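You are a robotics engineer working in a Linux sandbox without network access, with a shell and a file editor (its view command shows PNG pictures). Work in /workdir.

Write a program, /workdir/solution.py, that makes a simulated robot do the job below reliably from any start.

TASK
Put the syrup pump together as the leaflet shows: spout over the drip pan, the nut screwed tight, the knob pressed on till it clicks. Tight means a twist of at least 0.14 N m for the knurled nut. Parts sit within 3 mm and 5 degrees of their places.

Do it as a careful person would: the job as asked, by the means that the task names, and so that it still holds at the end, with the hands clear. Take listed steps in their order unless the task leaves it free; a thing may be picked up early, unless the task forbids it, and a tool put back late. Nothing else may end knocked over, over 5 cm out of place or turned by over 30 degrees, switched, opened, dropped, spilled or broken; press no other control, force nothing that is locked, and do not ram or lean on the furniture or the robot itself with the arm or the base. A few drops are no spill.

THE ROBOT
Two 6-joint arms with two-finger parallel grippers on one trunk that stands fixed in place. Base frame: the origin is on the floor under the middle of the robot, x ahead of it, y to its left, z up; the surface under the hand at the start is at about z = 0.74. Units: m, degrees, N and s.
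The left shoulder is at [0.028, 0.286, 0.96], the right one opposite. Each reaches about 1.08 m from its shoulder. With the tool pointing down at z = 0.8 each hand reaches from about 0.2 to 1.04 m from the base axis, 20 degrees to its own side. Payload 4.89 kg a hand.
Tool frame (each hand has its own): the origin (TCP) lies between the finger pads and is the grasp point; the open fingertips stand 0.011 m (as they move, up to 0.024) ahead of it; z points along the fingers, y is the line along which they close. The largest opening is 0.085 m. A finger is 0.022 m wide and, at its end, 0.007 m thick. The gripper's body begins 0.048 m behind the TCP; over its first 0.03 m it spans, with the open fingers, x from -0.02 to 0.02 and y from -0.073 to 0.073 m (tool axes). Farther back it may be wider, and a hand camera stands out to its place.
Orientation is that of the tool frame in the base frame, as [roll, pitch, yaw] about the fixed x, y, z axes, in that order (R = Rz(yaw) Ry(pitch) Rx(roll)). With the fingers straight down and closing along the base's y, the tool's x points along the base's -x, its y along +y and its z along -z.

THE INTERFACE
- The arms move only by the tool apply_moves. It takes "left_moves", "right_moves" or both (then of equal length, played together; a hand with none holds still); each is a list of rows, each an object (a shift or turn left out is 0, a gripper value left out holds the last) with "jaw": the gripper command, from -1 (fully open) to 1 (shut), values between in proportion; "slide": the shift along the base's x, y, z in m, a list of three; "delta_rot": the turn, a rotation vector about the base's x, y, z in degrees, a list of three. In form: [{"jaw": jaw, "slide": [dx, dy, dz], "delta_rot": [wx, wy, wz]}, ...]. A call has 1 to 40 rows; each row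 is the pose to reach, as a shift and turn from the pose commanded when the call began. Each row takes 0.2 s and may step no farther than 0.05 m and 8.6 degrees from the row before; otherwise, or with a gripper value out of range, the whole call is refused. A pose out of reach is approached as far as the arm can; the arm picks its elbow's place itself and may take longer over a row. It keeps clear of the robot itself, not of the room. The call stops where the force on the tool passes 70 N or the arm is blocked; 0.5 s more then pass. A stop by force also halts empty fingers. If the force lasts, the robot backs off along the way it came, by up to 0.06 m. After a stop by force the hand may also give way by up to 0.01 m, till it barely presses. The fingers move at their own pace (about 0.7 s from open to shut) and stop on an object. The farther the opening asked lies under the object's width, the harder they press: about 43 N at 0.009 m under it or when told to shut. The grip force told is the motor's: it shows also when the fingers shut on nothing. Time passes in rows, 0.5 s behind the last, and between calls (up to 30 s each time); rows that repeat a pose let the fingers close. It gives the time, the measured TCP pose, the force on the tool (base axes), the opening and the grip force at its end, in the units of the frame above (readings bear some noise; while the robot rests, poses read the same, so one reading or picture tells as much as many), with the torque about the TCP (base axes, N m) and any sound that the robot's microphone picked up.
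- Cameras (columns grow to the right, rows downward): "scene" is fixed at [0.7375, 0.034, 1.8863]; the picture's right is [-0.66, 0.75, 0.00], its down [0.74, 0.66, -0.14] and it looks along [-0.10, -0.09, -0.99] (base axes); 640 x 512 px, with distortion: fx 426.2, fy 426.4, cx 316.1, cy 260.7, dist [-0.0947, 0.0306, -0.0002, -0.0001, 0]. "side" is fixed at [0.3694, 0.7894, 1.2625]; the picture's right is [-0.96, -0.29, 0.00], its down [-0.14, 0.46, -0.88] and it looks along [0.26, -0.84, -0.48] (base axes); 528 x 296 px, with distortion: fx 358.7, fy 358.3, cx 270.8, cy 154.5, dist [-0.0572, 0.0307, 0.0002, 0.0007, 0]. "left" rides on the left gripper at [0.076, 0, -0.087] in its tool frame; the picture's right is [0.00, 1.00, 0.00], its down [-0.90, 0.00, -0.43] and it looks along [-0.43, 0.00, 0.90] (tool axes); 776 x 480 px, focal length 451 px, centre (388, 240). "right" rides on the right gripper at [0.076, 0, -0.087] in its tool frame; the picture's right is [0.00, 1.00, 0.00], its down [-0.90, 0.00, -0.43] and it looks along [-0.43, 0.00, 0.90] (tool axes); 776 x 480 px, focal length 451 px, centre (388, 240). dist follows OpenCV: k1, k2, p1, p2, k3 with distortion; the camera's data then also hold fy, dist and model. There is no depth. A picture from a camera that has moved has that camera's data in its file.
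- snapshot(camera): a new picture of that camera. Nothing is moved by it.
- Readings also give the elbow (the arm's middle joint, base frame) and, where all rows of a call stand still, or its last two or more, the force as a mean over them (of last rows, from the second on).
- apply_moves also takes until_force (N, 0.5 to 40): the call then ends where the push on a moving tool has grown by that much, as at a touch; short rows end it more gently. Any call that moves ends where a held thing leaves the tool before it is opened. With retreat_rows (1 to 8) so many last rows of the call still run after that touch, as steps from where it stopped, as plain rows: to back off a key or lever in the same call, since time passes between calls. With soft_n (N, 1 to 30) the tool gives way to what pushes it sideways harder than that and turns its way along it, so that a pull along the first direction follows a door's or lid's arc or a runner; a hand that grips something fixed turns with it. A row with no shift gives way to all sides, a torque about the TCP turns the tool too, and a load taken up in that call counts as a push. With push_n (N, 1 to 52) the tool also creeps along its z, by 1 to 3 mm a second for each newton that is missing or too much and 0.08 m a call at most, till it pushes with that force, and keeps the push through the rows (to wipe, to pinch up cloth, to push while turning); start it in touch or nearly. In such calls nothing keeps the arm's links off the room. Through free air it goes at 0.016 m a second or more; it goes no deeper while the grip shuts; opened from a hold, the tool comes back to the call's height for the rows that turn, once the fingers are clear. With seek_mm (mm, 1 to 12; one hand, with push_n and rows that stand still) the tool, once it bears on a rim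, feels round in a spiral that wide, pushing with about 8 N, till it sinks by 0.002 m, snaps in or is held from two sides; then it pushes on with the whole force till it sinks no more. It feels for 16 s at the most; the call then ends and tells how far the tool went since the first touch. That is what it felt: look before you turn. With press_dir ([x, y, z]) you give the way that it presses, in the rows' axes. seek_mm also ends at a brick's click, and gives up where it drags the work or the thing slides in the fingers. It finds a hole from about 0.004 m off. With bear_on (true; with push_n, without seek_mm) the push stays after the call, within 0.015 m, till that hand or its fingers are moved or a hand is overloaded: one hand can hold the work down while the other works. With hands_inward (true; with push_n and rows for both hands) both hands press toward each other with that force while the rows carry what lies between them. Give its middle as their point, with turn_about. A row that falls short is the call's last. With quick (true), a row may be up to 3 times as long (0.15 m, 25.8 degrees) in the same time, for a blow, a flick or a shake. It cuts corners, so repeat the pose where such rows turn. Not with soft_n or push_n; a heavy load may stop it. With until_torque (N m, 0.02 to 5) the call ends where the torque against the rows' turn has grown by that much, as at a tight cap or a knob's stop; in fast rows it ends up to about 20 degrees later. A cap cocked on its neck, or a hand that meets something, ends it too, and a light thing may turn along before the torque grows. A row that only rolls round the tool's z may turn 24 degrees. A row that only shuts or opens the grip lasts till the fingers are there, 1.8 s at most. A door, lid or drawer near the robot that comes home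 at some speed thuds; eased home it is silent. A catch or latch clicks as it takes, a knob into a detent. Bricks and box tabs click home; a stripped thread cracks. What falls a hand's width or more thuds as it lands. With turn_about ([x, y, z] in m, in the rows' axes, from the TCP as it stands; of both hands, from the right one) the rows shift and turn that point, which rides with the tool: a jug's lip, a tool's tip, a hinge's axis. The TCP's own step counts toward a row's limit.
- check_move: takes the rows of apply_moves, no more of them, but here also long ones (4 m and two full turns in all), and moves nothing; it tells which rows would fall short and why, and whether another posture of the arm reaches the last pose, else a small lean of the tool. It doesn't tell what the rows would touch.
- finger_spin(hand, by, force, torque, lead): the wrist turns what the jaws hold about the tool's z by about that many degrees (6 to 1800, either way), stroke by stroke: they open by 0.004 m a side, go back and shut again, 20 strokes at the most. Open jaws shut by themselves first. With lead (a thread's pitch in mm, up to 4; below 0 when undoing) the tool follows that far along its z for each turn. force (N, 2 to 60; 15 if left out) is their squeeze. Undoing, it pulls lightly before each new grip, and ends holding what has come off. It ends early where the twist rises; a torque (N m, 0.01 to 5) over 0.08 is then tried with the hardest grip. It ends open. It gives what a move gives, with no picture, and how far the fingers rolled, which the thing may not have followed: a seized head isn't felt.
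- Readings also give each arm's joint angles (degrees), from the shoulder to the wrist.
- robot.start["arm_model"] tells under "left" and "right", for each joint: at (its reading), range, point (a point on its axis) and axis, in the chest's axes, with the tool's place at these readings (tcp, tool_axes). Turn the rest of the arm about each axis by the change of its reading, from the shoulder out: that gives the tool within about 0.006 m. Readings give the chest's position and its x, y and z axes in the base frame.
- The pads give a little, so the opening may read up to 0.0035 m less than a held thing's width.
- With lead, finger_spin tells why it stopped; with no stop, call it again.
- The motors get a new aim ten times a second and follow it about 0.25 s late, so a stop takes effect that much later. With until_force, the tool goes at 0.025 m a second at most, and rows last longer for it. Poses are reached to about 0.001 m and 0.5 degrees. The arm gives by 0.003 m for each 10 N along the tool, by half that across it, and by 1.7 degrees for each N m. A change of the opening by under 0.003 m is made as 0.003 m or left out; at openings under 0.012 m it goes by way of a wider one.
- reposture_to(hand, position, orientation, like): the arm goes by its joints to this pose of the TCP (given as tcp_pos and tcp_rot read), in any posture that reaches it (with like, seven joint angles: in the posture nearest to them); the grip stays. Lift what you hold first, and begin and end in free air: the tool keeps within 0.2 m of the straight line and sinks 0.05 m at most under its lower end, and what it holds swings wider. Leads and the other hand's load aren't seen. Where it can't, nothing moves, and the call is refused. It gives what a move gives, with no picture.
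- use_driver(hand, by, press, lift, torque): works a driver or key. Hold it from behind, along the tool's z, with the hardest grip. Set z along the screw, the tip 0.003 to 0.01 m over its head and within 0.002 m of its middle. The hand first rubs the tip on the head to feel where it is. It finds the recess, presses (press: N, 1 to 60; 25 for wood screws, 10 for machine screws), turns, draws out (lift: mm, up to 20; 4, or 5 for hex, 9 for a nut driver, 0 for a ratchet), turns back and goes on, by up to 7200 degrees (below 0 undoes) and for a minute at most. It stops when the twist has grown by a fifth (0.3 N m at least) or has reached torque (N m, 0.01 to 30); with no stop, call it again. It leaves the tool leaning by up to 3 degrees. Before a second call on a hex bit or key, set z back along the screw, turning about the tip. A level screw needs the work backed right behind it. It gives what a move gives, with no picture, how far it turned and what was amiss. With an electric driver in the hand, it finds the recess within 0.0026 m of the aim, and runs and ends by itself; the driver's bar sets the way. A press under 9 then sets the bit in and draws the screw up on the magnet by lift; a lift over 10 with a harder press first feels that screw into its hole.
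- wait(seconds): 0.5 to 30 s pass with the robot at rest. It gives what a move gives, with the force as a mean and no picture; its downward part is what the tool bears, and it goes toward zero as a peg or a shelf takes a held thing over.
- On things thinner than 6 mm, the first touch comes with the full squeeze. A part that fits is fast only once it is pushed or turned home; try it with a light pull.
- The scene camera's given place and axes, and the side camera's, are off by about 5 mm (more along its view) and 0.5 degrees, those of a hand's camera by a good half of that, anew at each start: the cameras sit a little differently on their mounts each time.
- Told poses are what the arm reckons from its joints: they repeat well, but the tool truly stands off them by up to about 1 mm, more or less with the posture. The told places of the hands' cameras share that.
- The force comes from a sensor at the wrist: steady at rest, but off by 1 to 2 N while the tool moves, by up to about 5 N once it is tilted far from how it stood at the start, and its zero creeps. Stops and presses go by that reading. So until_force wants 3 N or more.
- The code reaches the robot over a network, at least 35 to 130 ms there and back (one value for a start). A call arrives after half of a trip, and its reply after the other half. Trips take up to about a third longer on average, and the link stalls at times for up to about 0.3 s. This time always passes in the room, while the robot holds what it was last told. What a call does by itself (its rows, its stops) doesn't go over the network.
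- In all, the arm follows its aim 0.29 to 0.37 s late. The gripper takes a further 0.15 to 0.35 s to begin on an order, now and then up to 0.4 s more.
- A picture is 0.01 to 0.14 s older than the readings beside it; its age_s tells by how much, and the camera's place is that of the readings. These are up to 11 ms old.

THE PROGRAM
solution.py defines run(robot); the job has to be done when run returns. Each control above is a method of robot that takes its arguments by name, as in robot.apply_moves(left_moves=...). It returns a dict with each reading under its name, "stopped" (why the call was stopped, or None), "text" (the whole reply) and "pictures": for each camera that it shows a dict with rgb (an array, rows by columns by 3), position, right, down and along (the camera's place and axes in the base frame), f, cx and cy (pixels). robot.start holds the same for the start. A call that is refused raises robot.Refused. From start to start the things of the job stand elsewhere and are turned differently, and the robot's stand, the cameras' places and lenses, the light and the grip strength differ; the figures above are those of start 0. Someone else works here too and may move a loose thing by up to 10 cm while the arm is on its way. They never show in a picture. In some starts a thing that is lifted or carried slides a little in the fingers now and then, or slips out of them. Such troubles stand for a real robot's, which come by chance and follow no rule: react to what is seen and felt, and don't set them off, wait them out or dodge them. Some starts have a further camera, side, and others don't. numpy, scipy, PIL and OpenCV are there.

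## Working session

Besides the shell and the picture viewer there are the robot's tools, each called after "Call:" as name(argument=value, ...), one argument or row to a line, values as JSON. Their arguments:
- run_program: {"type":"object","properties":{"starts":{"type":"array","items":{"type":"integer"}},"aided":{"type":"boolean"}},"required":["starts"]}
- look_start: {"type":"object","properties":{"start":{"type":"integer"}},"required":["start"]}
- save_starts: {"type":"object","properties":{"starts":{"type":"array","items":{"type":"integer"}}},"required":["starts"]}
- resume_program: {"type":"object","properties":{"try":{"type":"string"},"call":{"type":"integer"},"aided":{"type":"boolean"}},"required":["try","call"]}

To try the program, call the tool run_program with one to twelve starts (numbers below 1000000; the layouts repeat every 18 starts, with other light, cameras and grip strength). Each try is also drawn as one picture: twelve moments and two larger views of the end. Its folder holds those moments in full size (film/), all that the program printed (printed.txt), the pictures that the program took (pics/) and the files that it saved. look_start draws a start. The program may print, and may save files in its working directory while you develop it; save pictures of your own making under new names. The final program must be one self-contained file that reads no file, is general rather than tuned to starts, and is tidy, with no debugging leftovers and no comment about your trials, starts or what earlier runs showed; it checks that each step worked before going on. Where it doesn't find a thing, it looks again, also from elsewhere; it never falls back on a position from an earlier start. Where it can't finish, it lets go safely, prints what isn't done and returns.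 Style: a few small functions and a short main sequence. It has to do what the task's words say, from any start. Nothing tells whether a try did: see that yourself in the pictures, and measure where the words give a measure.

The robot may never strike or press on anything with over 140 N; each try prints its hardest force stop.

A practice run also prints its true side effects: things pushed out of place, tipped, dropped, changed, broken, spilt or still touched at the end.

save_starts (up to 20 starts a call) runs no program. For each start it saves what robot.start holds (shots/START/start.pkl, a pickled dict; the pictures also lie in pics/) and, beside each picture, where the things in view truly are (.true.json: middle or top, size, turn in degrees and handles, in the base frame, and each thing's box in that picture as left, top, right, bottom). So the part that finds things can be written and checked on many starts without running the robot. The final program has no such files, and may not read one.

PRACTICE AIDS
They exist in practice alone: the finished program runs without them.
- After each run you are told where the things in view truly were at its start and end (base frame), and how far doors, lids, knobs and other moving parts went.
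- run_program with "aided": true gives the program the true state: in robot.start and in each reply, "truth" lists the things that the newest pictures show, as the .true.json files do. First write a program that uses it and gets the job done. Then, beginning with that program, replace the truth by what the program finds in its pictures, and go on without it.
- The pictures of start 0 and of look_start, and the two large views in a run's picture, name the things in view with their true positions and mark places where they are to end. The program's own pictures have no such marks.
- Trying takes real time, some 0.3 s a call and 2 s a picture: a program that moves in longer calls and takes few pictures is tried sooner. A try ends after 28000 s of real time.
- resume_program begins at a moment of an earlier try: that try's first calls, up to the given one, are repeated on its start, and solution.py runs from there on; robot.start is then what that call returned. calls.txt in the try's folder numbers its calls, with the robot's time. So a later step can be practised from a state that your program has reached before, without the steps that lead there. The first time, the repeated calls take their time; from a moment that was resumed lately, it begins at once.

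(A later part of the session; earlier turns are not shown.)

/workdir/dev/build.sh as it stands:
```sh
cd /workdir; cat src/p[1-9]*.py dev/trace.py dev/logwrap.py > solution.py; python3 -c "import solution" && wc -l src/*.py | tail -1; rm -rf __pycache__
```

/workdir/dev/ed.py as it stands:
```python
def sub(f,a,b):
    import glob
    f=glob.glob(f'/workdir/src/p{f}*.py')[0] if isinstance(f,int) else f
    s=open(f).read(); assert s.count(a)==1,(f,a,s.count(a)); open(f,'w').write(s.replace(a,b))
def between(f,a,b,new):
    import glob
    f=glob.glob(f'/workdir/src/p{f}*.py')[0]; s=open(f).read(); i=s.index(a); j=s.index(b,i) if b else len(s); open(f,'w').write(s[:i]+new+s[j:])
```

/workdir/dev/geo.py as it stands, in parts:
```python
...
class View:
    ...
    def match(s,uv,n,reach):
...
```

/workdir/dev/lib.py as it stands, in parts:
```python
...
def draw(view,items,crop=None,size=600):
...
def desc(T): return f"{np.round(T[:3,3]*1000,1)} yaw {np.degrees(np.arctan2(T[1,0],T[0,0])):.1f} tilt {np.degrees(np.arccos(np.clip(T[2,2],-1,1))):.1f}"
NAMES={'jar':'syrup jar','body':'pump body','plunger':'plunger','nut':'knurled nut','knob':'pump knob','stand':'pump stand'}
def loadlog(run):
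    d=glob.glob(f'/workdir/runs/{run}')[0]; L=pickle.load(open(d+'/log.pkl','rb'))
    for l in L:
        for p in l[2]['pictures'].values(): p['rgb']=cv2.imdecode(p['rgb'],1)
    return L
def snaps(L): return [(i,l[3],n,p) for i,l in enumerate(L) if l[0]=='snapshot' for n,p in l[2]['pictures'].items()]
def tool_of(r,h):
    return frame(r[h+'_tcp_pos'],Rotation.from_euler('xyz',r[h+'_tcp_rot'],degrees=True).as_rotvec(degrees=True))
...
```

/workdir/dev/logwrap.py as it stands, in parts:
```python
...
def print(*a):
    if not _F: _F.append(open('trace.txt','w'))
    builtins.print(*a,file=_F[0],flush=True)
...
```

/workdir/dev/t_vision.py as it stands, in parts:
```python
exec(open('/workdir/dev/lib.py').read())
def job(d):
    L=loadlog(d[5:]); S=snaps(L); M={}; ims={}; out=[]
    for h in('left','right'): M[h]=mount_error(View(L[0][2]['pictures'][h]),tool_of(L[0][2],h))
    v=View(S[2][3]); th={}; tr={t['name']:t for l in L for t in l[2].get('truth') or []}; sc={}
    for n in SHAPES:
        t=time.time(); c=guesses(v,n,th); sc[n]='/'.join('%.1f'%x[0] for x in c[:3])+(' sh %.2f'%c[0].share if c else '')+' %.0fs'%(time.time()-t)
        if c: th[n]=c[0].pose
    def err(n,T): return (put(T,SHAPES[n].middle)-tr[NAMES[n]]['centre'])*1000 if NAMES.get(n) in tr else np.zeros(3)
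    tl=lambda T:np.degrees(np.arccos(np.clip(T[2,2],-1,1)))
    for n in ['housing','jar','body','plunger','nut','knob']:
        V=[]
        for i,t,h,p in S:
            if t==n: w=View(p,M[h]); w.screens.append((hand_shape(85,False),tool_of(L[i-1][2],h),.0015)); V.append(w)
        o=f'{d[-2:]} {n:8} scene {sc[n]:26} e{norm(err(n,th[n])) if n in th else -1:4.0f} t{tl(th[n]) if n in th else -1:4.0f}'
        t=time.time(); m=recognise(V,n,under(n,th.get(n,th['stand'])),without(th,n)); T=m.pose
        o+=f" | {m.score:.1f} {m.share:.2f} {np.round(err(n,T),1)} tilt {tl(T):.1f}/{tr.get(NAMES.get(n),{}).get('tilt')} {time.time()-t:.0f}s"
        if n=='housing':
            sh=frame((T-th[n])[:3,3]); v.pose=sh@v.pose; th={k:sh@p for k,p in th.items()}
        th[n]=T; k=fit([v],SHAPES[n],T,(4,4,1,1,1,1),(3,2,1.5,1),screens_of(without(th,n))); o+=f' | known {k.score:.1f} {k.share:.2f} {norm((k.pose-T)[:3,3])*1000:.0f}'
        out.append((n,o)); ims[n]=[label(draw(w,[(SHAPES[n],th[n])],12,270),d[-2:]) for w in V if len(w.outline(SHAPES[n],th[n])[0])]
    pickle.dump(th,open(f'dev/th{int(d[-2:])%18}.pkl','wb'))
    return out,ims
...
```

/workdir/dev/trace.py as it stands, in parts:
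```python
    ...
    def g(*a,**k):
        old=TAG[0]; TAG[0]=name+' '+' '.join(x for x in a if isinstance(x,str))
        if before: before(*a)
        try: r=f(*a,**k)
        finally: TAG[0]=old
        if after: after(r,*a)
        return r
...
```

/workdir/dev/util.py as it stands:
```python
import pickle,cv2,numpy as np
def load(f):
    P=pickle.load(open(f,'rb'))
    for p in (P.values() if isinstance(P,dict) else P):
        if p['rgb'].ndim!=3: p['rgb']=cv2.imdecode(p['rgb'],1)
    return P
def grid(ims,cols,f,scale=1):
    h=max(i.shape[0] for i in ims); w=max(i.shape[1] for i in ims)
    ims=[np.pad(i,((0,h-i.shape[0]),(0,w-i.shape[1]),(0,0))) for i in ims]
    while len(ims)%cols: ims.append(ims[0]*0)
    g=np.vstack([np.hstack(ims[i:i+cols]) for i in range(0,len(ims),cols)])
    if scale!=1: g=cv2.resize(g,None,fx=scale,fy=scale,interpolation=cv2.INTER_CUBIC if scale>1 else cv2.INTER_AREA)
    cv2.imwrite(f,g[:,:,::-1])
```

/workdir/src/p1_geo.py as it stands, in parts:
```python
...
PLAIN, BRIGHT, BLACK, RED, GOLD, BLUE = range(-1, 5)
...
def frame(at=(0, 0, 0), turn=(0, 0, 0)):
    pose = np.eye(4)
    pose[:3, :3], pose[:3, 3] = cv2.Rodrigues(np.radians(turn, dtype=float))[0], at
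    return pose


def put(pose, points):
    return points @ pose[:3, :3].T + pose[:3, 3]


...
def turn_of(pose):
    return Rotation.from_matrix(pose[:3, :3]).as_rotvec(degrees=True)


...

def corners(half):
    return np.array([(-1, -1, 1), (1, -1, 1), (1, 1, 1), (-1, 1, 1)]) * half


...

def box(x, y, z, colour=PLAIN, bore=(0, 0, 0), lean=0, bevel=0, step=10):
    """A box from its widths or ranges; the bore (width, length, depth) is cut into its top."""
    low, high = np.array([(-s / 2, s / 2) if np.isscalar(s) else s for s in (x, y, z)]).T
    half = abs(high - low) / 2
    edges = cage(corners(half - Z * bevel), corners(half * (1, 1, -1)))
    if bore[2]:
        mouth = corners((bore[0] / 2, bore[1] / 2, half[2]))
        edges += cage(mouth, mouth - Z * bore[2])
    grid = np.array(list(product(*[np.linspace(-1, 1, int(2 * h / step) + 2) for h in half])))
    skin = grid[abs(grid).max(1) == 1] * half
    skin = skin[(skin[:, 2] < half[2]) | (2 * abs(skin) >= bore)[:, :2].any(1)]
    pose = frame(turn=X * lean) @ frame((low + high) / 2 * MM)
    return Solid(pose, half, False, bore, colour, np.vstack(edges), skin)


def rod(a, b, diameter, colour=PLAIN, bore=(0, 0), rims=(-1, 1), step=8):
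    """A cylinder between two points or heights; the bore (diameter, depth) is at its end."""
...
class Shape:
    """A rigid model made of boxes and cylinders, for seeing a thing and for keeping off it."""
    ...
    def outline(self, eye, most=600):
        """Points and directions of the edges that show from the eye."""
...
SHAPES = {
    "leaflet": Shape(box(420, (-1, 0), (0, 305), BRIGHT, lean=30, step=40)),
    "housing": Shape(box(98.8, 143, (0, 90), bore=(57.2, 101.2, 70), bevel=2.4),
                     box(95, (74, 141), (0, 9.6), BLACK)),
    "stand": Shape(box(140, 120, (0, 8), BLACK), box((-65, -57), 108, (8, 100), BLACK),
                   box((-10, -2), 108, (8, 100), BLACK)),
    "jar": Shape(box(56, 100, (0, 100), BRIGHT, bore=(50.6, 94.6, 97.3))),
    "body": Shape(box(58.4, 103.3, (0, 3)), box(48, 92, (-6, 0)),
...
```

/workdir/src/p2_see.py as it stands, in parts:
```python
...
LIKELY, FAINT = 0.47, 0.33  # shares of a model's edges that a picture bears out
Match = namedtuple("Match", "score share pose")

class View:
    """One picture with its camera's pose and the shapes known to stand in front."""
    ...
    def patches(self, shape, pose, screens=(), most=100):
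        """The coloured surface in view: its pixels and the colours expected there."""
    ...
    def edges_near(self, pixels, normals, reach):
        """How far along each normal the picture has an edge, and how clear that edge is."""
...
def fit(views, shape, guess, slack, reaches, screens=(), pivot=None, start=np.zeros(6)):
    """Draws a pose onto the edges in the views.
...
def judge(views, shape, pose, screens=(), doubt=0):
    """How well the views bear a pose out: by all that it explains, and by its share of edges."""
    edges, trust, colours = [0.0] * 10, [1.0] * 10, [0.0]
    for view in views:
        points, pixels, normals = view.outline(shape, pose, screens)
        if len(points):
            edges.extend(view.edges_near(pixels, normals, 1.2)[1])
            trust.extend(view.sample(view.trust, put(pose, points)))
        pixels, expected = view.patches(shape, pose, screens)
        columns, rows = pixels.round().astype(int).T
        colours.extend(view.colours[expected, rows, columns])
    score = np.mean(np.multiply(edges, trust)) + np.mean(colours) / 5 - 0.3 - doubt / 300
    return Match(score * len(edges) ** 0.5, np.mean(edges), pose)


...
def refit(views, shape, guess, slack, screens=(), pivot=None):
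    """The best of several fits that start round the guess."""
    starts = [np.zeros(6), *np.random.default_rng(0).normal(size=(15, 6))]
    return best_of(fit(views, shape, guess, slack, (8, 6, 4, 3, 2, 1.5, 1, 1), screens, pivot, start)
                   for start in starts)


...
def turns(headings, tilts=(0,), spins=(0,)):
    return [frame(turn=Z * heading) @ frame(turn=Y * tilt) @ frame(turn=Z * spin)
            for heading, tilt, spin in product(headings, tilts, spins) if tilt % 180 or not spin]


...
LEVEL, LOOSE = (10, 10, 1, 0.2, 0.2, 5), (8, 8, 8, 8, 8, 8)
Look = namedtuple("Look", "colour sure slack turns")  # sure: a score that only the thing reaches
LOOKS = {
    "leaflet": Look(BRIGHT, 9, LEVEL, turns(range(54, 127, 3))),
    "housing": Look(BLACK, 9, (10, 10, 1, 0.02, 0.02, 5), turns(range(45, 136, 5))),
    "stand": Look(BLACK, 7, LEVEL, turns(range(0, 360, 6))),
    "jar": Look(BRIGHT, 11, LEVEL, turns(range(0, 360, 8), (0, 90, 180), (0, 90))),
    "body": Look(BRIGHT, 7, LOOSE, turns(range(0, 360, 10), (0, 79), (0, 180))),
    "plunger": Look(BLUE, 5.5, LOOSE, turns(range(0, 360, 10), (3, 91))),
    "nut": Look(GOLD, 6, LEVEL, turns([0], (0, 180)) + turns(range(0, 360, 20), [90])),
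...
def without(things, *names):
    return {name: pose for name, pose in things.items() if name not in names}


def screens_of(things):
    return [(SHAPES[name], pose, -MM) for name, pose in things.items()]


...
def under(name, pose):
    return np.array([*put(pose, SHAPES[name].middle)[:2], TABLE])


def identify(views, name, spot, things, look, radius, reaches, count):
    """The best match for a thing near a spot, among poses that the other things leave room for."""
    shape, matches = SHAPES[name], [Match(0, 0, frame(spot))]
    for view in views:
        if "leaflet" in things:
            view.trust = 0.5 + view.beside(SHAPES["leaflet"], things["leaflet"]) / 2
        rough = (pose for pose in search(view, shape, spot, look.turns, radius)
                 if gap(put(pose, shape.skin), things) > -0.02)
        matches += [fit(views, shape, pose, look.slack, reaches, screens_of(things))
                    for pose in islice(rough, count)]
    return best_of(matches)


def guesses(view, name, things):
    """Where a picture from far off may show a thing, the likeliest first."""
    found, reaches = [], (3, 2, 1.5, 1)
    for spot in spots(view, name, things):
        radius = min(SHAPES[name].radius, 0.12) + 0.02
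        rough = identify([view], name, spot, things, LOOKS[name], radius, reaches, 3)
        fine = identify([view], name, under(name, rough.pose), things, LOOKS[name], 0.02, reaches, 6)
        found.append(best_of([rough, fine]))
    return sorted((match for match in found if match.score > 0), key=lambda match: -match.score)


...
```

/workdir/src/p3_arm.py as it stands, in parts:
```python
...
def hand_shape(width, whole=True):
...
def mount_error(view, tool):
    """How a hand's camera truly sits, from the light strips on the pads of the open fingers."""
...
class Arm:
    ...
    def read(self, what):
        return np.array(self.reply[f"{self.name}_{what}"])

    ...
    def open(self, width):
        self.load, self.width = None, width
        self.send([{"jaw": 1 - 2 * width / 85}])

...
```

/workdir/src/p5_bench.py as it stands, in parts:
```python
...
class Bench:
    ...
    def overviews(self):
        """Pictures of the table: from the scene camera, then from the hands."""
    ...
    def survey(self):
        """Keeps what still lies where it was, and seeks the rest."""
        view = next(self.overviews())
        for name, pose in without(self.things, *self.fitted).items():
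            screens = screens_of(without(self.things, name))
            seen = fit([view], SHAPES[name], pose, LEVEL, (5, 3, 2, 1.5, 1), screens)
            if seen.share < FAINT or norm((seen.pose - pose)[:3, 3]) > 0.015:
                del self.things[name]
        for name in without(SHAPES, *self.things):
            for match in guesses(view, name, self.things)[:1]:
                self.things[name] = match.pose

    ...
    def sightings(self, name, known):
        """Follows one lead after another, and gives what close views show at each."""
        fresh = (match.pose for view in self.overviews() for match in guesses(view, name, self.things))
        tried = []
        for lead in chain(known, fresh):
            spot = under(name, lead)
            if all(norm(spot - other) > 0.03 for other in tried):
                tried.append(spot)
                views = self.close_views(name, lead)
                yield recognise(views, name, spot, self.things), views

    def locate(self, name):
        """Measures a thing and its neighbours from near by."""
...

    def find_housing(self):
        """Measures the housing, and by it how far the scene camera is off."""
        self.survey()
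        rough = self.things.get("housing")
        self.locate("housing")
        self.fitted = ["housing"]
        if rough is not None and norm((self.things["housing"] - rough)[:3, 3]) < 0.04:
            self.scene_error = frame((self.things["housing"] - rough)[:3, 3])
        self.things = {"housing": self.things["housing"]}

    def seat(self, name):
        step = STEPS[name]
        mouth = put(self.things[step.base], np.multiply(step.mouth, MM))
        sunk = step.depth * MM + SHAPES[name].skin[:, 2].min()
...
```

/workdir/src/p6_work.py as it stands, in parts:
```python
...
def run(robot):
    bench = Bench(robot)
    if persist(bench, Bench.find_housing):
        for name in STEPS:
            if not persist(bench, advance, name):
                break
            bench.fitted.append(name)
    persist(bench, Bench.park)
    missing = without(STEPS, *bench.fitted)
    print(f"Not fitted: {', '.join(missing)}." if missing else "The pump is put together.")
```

View /workdir/pics/a.png

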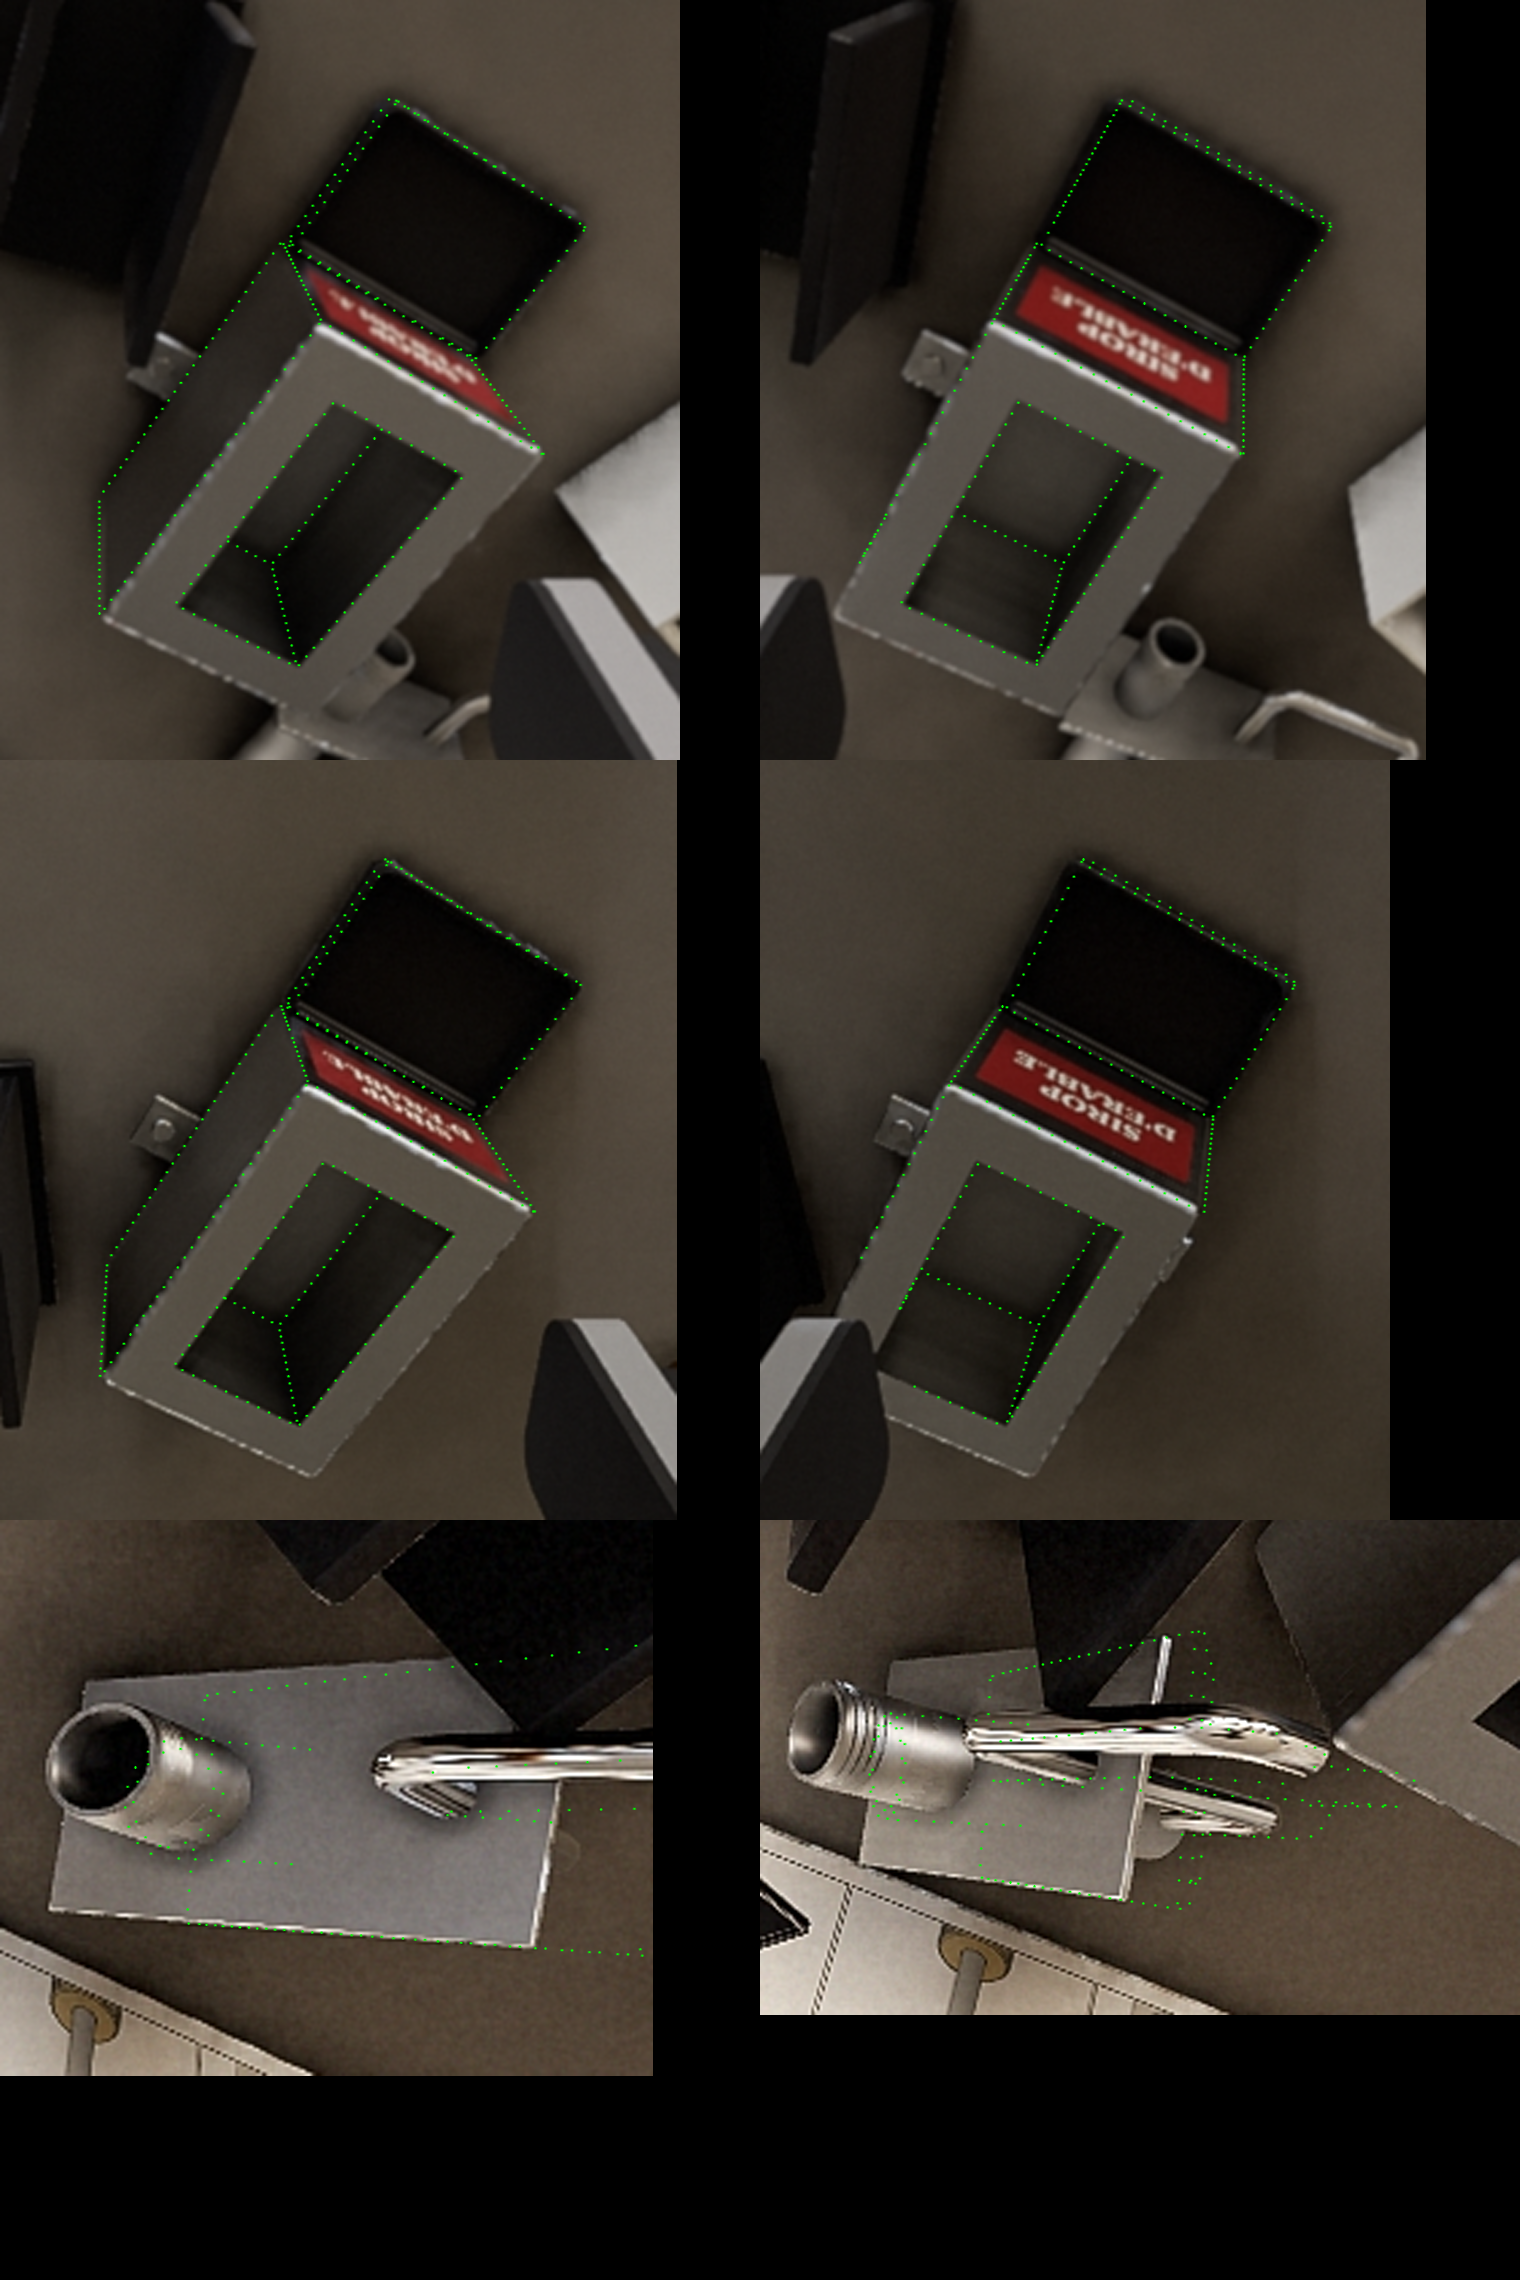

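```bash
cd /workdir && cat >> dev/lib.py <<'E'
def views(d,n):
    L=loadlog(d); S=snaps(L); M={h:mount_error(View(L[0][2]['pictures'][h]),tool_of(L[0][2],h)) for h in('left','right')}; V=[]
    for i,t,h,p in S:
        if t==n: w=View(p,M[h]); w.screens.append((hand_shape(85,False),tool_of(L[i-1][2],h),.0015)); V.append(w)
    return V
OLD=[os.path.basename(d) for d in sorted(glob.glob('/workdir/runs/01[23]_*'))]
from multiprocessing import Pool
E
cat > /tmp/a.py <<'E'
exec(open('/workdir/dev/lib.py').read())
pan=lambda z=9.6,w=95,y=(74,141): box(w, y, (0, z), BLACK)
VAR=[SHAPES['housing']]+[Shape(box(w,w+44,(0,h),bore=(57.2,101.2,h-20)),p) for w,h,p in((98.8,89.4,pan()),(99.4,89.7,pan()),(100,90,pan()),(98,90,pan()),(99,90,pan(10,96,(72,142))))]
def job(d):
    V=views(d,'housing'); T=pickle.load(open(f'dev/th{int(d[-2:])%18}.pkl','rb'))['housing']; G=frame([*np.round(T[:2,3],2),.74],Z*90); o=[]
    for s in VAR:
        m=refit(V,s,G,(3,3,1,.02,.02,3)); o.append([*(m.pose-G)[:3,3]*1000,turn_of(m.pose)[2]-90,m.score,m.share])
    return o
R=np.array(Pool(2).map(job,OLD)); print(R.mean(0)); print(R.std(0)); print(R[:,:,3].T)
E
export OMP_NUM_THREADS=1 OPENBLAS_NUM_THREADS=1; python3 /tmp/a.py
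cat > /tmp/b.py <<'E'
exec(open('/workdir/dev/lib.py').read())
def col(v,n,T,th):
    px,e=v.patches(SHAPES[n],T,screens_of(th)); c,r=px.round().astype(int).T; return np.mean([0,*v.colours[e,r,c]])
def job(d):
    L=loadlog(d); S=[s for s in snaps(L) if s[2]=='scene']; v=View(S[0][3]); th={}; tr={t['name']:t for l in L[::-1] for t in l[2].get('truth') or []}; o=d
    for n in SHAPES:
        c=guesses(v,n,th)
        if n=='plunger':
            o+=' '.join(f" | {m.score:.1f} c{col(v,n,m.pose,th):.2f} e{norm(put(m.pose,SHAPES[n].middle)-tr[n]['centre'])*1000:.0f}" for m in c); break
        if c: th[n]=c[0].pose
    return o,draw(v,[(SHAPES[n],m.pose) for m in c],None,640)
R=Pool(2).map(job,OLD+['017_start36','017_start37','017_start39']); print('\n'.join(r[0] for r in R)); grid([R[i][1] for i in (2,3,7,9)],2,'pics/a.png')
E
python3 /tmp/b.py
```

```text
[[-0.271 -0.311 -0.453 -0.234 11.896  0.683]
 [-0.194 -0.331 -0.513 -0.195 12.685  0.681]
 [-0.22  -0.316 -0.741 -0.201 12.217  0.666]
 [-0.227 -0.256 -0.903 -0.182 11.65   0.642]
 [-0.194 -0.313 -0.668 -0.291 12.576  0.682]
 [-0.572 -0.449 -0.556 -0.163 10.706  0.654]]
[[0.978 0.846 0.414 0.534 2.032 0.057]
 [1.003 0.802 0.426 0.521 1.896 0.047]
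 [1.002 0.853 0.379 0.5   1.921 0.046]
 [1.021 0.815 0.396 0.554 1.94  0.047]
 [0.985 0.749 0.448 0.433 1.809 0.045]
 [1.253 0.926 0.297 0.381 1.382 0.054]]
[[ 0.081 -0.167 -0.06  -1.066 -0.078  0.121 -0.739 -1.012  0.035  0.368 -0.806 -0.041  0.818 -0.727]
 [ 0.009 -0.122 -0.092 -1.03   0.379  0.182 -0.386 -1.004 -0.04   0.128 -0.839 -0.045  0.837 -0.702]
 [ 0.279 -0.073 -0.116 -1.074 -0.23   0.199 -0.666 -0.642 -0.044  0.241 -0.861  0.177  0.717 -0.717]
 [ 0.209 -0.051 -0.128 -1.076 -0.249  0.328 -0.991 -0.891 -0.145  0.562 -0.867  0.165  0.682 -0.104]
 [-0.038 -0.186 -0.24  -1.071  0.428  0.257 -0.382 -0.927 -0.084  0.194 -0.53  -0.244 -0.345 -0.901]
 [ 0.06  -0.319 -0.18  -0.3   -0.115  0.509 -0.164 -0.408 -0.073  0.339 -0.776  0.023  0.106 -0.989]]
012_start19 | 2.3 c0.52 e14  | 2.3 c0.00 e119  | 1.7 c0.00 e159
012_start30 | 3.0 c0.84 e22  | 1.7 c0.00 e592  | 1.4 c0.00 e604
013_start18 | 3.3 c0.83 e874  | 2.9 c0.59 e9  | 2.6 c0.00 e131  | 1.6 c0.00 e110
013_start20 | 2.5 c0.00 e413  | 2.5 c0.70 e20  | 2.4 c0.00 e374
013_start21 | 2.6 c0.80 e11
013_start22 | 2.9 c0.35 e18  | 2.7 c0.31 e18  | 1.8 c0.00 e399
013_start23 | 2.0 c0.32 e17  | 2.0 c0.30 e57  | 2.0 c0.56 e9  | 1.9 c0.00 e139
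013_start24 | 3.0 c0.00 e486  | 2.8 c0.57 e11  | 2.7 c0.00 e118  | 1.9 c0.00 e468
013_start26 | 4.0 c0.60 e14  | 1.1 c0.00 e139  | 1.1 c0.00 e123  | 1.0 c0.00 e124
013_start27 | 2.8 c0.24 e58  | 2.8 c0.24 e58  | 2.7 c0.00 e455  | 1.7 c0.00 e136
013_start28 | 3.7 c0.63 e14
013_start32 | 3.3 c0.60 e15  | 1.9 c0.55 e93  | 1.4 c0.00 e100
013_start33 | 3.2 c0.63 e10
013_start35 | 2.8 c0.57 e16  | 2.6 c0.00 e193  | 1.4 c0.00 e121
017_start36 | 1.9 c0.71 e13
017_start37 | 3.4 c0.59 e28  | 2.4 c0.00 e80  | 1.7 c0.00 e123
017_start39 | 3.4 c0.69 e11  | 2.9 c0.00 e130
```

```bash
cd /workdir && python3 - <<'E'
exec(open('/workdir/dev/ed.py').read())
sub(1,'box(98.8, 143, (0, 90), bore=(57.2, 101.2, 70), bevel=2.4)','box(98.5, 142.5, (0, 89.5), bore=(57.2, 101.2, 70))')
sub(1,'lean=0, bevel=0, step=10','lean=0, step=10')
sub(1,'corners(half - Z * bevel)','corners(half)')
sub(2,'"score share pose"','"score share colour pose"')
sub(2,'np.mean(edges), pose)','np.mean(edges), np.mean(colours), pose)')
sub(2,'Match(0, 0, frame(spot))','Match(0, 0, 0, frame(spot))')
sub(2,'''    return sorted((match for match in found if match.score > 0), key=lambda match: -match.score)''',
'''    found.sort(key=lambda match: -match.score - 4 * min(match.colour, 0.4))
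    return [match.pose for match in found if match.score > 0]''')
sub(5,'''            for match in guesses(view, name, self.things)[:1]:
                self.things[name] = match.pose''','''            for pose in guesses(view, name, self.things)[:1]:
                self.things[name] = pose''')
sub(5,'fresh = (match.pose for view in self.overviews() for match in guesses(view, name, self.things))','fresh = (pose for view in self.overviews() for pose in guesses(view, name, self.things))')
sub(2,'''Look(BRIGHT, 7, LOOSE, turns(range(0, 360, 10), (0, 79), (0, 180))),''','''Look(BRIGHT, 7, LOOSE, turns(range(0, 360, 10), (0, 79), (0, 180))
                 + turns(range(0, 360, 10), [70], [90])),''')
sub(2,'Look(BRIGHT, 11,','Look(BRIGHT, 10,')
sub(2,'Look(BLACK, 9,','Look(BLACK, 8,')
f='dev/t_vision.py'
sub(f,"""sc[n]='/'.join('%.1f'%x[0] for x in c[:3])+(' sh %.2f'%c[0].share if c else '')+' %.0fs'%(time.time()-t)""","sc[n]=' %.0fs'%(time.time()-t)")
sub(f,'th[n]=c[0].pose','th[n]=c[0]'); sub(f,':26}',':4}')
E
cat > /tmp/a.py <<'E'
exec(open('/workdir/dev/lib.py').read())
print(turns([0],[70],[90])[0])
th=pickle.load(open('dev/th1.pkl','rb')); V=views('012_start19','plunger')
grid([draw(v,[(SHAPES[n],th[n]) for n in('plunger','stand','body')],None,776) for v in V],2,'pics/a.png')
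E
python3 /tmp/a.py
```

```text
[[ 0.    -0.342  0.94   0.   ]
 [ 1.     0.     0.     0.   ]
 [-0.     0.94   0.342  0.   ]
 [ 0.     0.     0.     1.   ]]
```

View /workdir/pics/a.png

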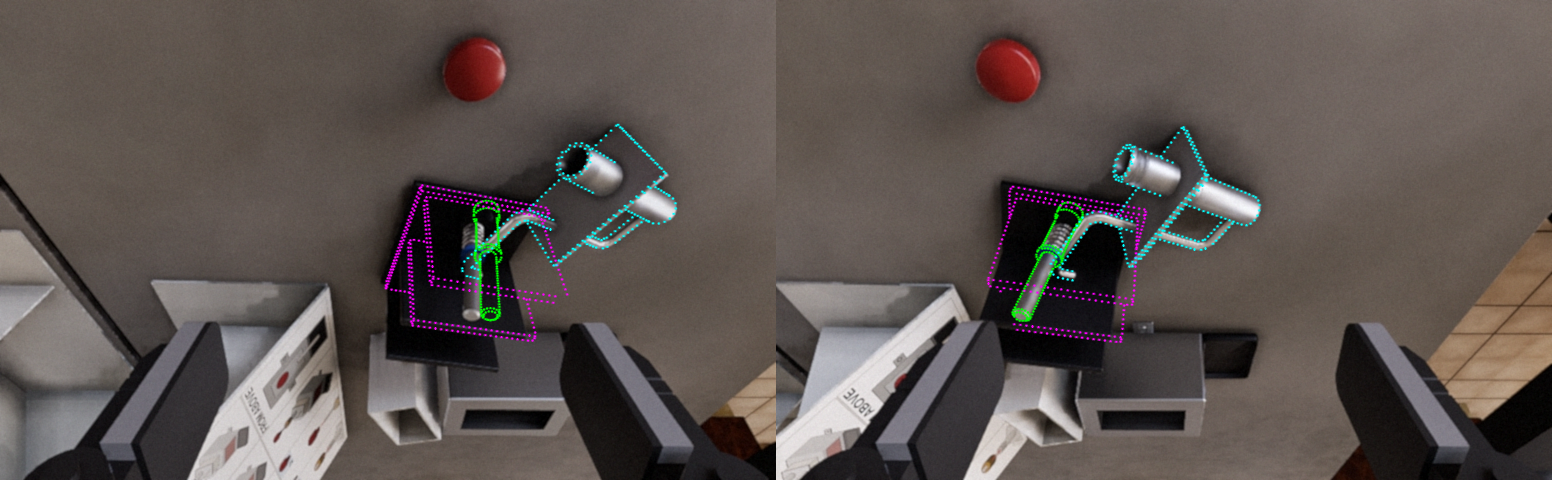

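```bash
cd /workdir && cat > /tmp/a.py <<'E'
exec(open('/workdir/dev/lib.py').read())
def job(d):
    L=loadlog(d); S=[s for s in snaps(L) if s[2]=='scene']; v=View(S[0][3]); th={}; t={t['name']:t for l in L[::-1] for t in l[2].get('truth') or []}['pump stand']; n='stand'
    e=lambda T:f"{((put(T,SHAPES[n].middle)-t['centre'])*1000).round()} {(turn_of(T)[2]-t['yaw']+180)%360-180:.0f}"
    for k in list(SHAPES)[:3]: th[k]=guesses(v,k,th)[0]
    V=views(d,'plunger'); m=identify(V,n,under(n,th[n]),without(th,n),LOOKS[n],.07,(12,9,6,4,3,2,1),15)
    T=frame([*t['centre'][:2],.74],Z*t['yaw']); g=refit(V,SHAPES[n],T,(3,3,1,.2,.2,2),screens_of(without(th,n))); f=refit(V,SHAPES[n],T@frame(turn=Z*180),(9,9,1,.2,.2,4),screens_of(without(th,n)))
    k=fit([v],SHAPES[n],T,LEVEL,(5,3,2,1.5,1),screens_of(without(th,n)))
    return f"{d} scene {e(th[n]):22} close {m.score:.1f} {m.share:.2f} {e(m.pose):22} true {g.score:.1f} {g.share:.2f} {e(g.pose):20} flip {f.score:.1f} known {k.share:.2f} {e(k.pose)}",draw(V[0],[(SHAPES[n],g.pose)],20,380)
R=Pool(2).map(job,OLD); print('\n'.join(r[0] for r in R)); grid([np.uint8(255*(r[1]/255)**.6) for r in R[:8]],4,'pics/a.png')
E
OMP_NUM_THREADS=1 OPENBLAS_NUM_THREADS=1 python3 /tmp/a.py
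```

```text
012_start19 scene [-4. -1. -0.] 180      close 9.6 0.56 [-1. -4. -0.] -1       true 9.4 0.56 [-1. -2. -1.] -1     flip 5.0 known 0.45 [-2. -2. -0.] 1
012_start30 scene [15. 18.  0.] -1       close 8.9 0.52 [ 1. -5. -0.] 1        true 9.2 0.52 [ 1.  1. -0.] -0     flip 5.1 known 0.40 [ 4.  2. -0.] -0
013_start18 scene [ 1.  2. -0.] -0       close 7.5 0.47 [ 0. -3. -0.] 1        true 7.6 0.47 [0. 1. 1.] 1         flip 4.5 known 0.64 [ 0.  2. -0.] 0
013_start20 scene [  8. -15.  -0.] 1     close 5.7 0.37 [-2. -1.  0.] 4        true 6.4 0.41 [1. 2. 1.] -0        flip 3.4 known 0.41 [ 6. -5. -0.] 1
013_start21 scene [ 4.  4. -0.] 1        close 7.5 0.46 [ 1.  0. -2.] 0        true 7.8 0.47 [ 1. -1. -1.] 1      flip 4.5 known 0.64 [4. 3. 0.] 1
013_start22 scene [14.  9. -0.] 1        close 10.3 0.58 [ 1. -3. -0.] 0        true 10.1 0.58 [ 1. -3. -1.] 0      flip 5.8 known 0.51 [12.  3. -0.] 1
013_start23 scene [ 1.  1. -0.] 1        close 6.2 0.39 [ 2. -3.  0.] 1        true 5.9 0.39 [ 0. -3. -1.] -1     flip 3.0 known 0.64 [ 1.  1. -0.] -0
013_start24 scene [ 1. -8. -0.] 1        close 6.9 0.43 [ 2. -3. -0.] 2        true 6.7 0.42 [ 2. -0. -1.] -0     flip 4.2 known 0.56 [ 0. -6. -0.] 0
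013_start26 scene [ 7.  4. -0.] 2        close 7.8 0.46 [ 0. -3. -0.] 1        true 7.8 0.46 [1. 0. 1.] -0        flip 5.0 known 0.49 [4. 2. 0.] 1
013_start27 scene [ 9. -5. -0.] 0        close 9.5 0.54 [-0. -4. -0.] 0        true 8.7 0.51 [ 1. -0.  1.] 1      flip 5.3 known 0.49 [ 3. -3. -0.] -0
013_start28 scene [ -7. -13.  -0.] 2     close 7.2 0.47 [-1. -2. -2.] -0       true 7.7 0.47 [ 0. -0.  1.] -0     flip 4.6 known 0.41 [-6. -4. -0.] 1
013_start32 scene [ 6. -5. -0.] 1        close 8.4 0.55 [-2. -3. -1.] 1        true 7.7 0.58 [-2. -3. -2.] 1      flip 4.1 known 0.55 [ 6. -4. -0.] 1
013_start33 scene [-7.  2. -0.] 1        close 5.9 0.39 [-1. -4.  0.] 2        true 5.0 0.36 [ 0. -3. -1.] 2      flip 4.6 known 0.58 [-7.  1. -0.] 0
013_start35 scene [11. -2. -0.] -0       close 10.0 0.57 [ 0. -2.  0.] 1        true 9.9 0.57 [ 0. -2.  0.] 1      flip 6.9 known 0.50 [0. 2. 0.] -1
```

View /workdir/pics/a.png

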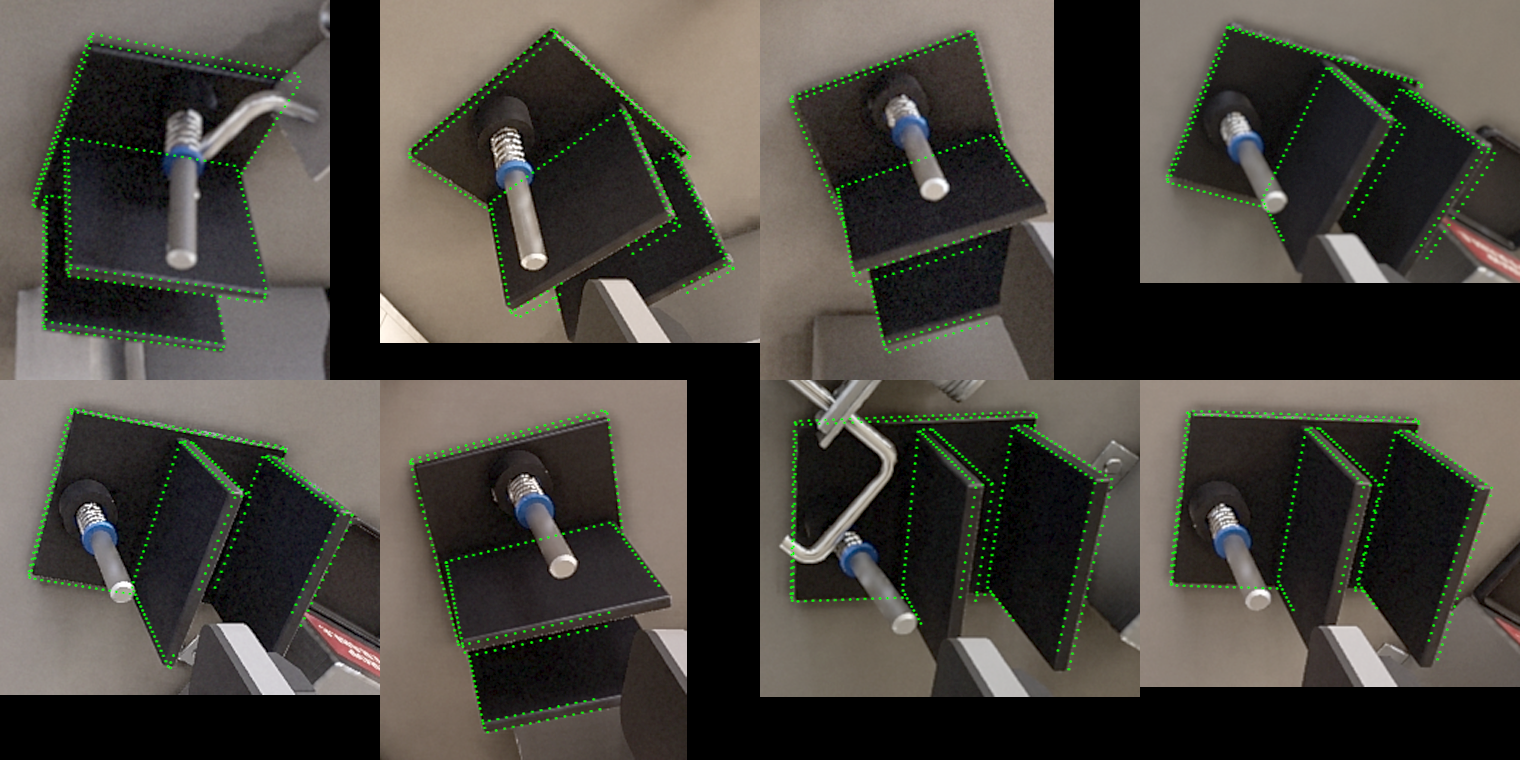

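```bash
cd /workdir && cat > /tmp/a.py <<'E'
exec(open('/workdir/dev/lib.py').read())
def mk(p): return Shape(box(p[0],p[1],(0,p[2]),BLACK),box((p[3],p[4]),p[7],(p[2],p[8]),BLACK),box((p[5],p[6]),p[7],(p[2],p[8]),BLACK),rod((p[9],0,p[2]),(p[9],0,p[10]),p[11],BLACK,(p[12],p[10]-p[2])))
D=[]
for d in OLD:
    L=loadlog(d); t={t['name']:t for l in L[::-1] for t in l[2].get('truth') or []}['pump stand']; th=pickle.load(open(f'dev/th{int(d[-2:])%18}.pkl','rb'))
    V=views(d,'plunger')+views(d,'housing')[:1]+views(d,'body')[:1]
    for v in V: v.tone=cv2.GaussianBlur(np.log(v.rgb.astype(np.float32)+10),(0,0),.8)
    D.append([V,frame([*t['centre'][:2],.74],Z*t['yaw']),screens_of({k:th[k] for k in('housing','jar')})])
p=np.array([140,120,8,-65,-57,-10,-2,108,100,47.7,28,35,26.])
def sc(p):
    s=mk(p); w=[]
    for V,T,S in D:
        for v in V:
            pt,px,nr=v.outline(s,T,S,5000)
            if len(pt): w.extend(v.edges_near(px,nr,2)[1])
    return np.mean(w)
def rf(i): V,T,S=D[i]; return fit(V,mk(p),T,(2,2,1,.2,.2,1),(6,4,3,2,1.5),S).pose
for it,st in enumerate((2,1.5,1)):
    with Pool(2) as P:
        for i,T in enumerate(P.map(rf,range(len(D)))): D[i][1]=T
    with Pool(2) as P:
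        for k in range(13):
            C=[p+np.eye(13)[k]*st*j for j in range(-3,4)]; p=C[np.argmax(P.map(sc,C))]
    print(p,sc(p),flush=True)
grid([np.uint8(255*(draw(V[0],[(mk(p),T)],20,500)/255)**.5) for V,T,S in D[1:7]],3,'pics/a.png')
E
OMP_NUM_THREADS=1 OPENBLAS_NUM_THREADS=1 python3 /tmp/a.py
```

```text
[138.  118.    6.  -63.  -57.   -4.    2.  108.   98.   47.7  30.   35.   20. ] 0.774146680516398
[138.  118.    6.  -63.  -57.   -5.5   2.  108.   98.   47.7  30.   33.5  18.5] 0.8009937918311316
[138.  117.    7.  -64.  -57.   -5.5   2.  108.   98.   47.7  29.   33.5  16.5] 0.8125158406790479
```

View /workdir/pics/a.png

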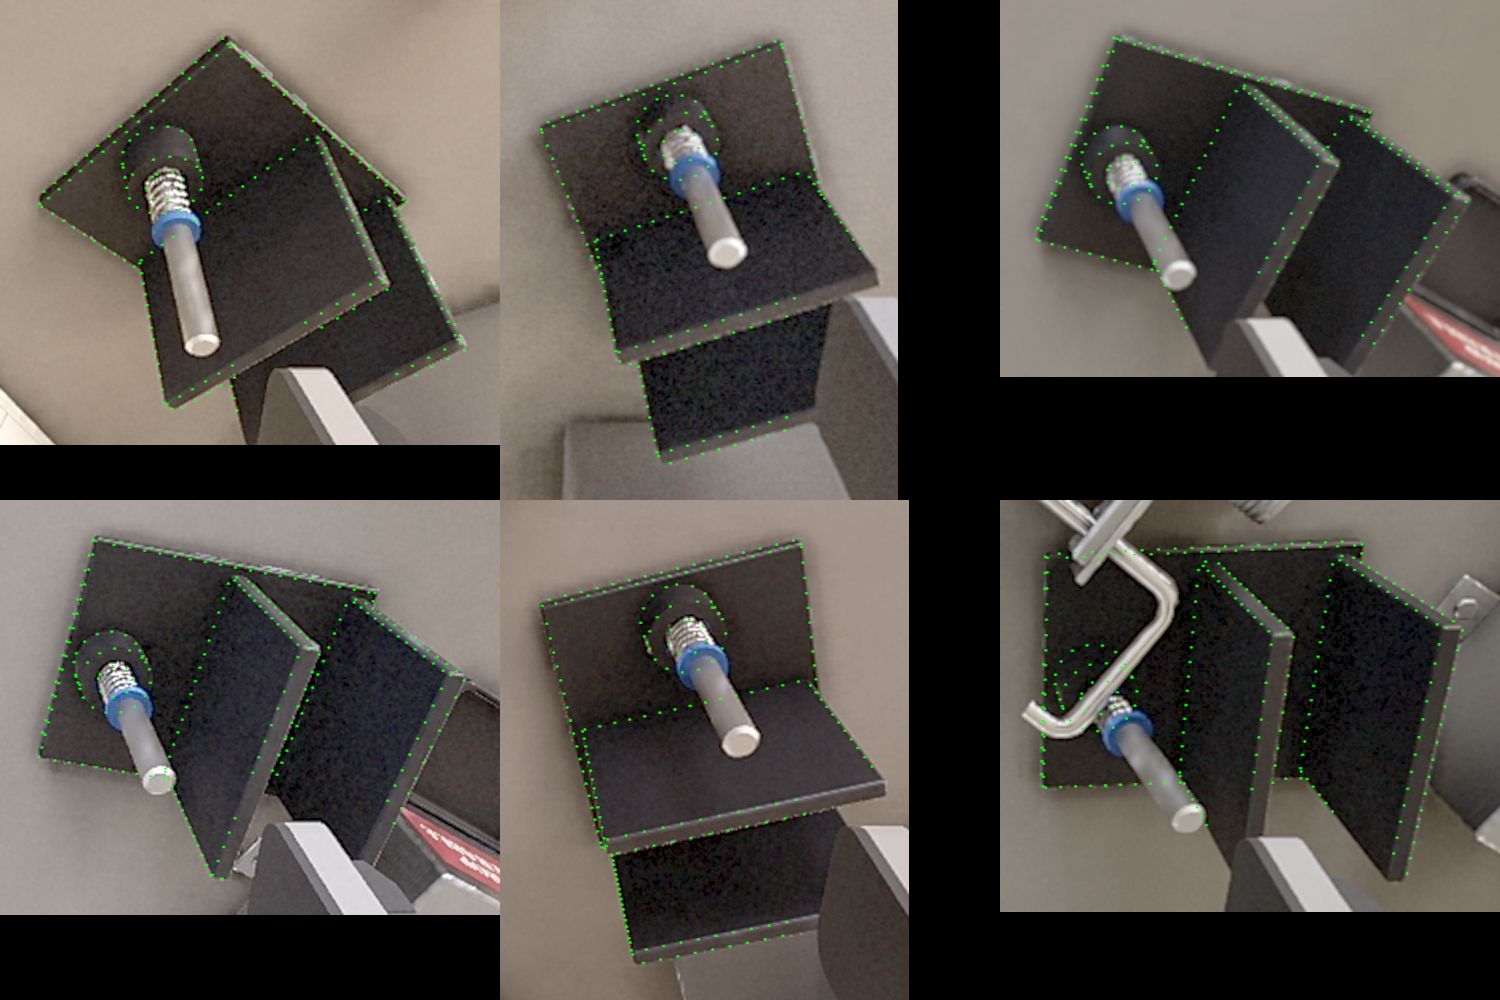

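```bash
cd /workdir && python3 - <<'E'
exec(open('/workdir/dev/ed.py').read())
between(1,'    "stand": Shape','    "jar": Shape','''    "stand": Shape(box(139, 118, (0, 7.5), BLACK), box((-64.5, -57), 108, (7.5, 99), BLACK),
                   box((-5.5, 2), 108, (7.5, 99), BLACK),
                   rod((47.7, 0, 7.5), (47.7, 0, 29), 34, BLACK, (24, 22), [1])),
''')
sub(2,'"stand": Look(BLACK, 7,','"stand": Look(BLACK, 5.5,')
sub(5,'''    def find_housing(self):
        """Measures the housing, and by it how far the scene camera is off."""''','''    def get_bearings(self):
        """Measures the housing, by it how far the scene camera is off, and then the stand."""''')
sub(5,'''        self.things = {"housing": self.things["housing"]}
''','''        self.things = {"housing": self.things["housing"]}
        self.survey()
        with suppress(Mishap):
            self.locate("stand")
''')
sub(6,'Bench.find_housing','Bench.get_bearings')
E
sh dev/build.sh
```

```text
 1202 total
```

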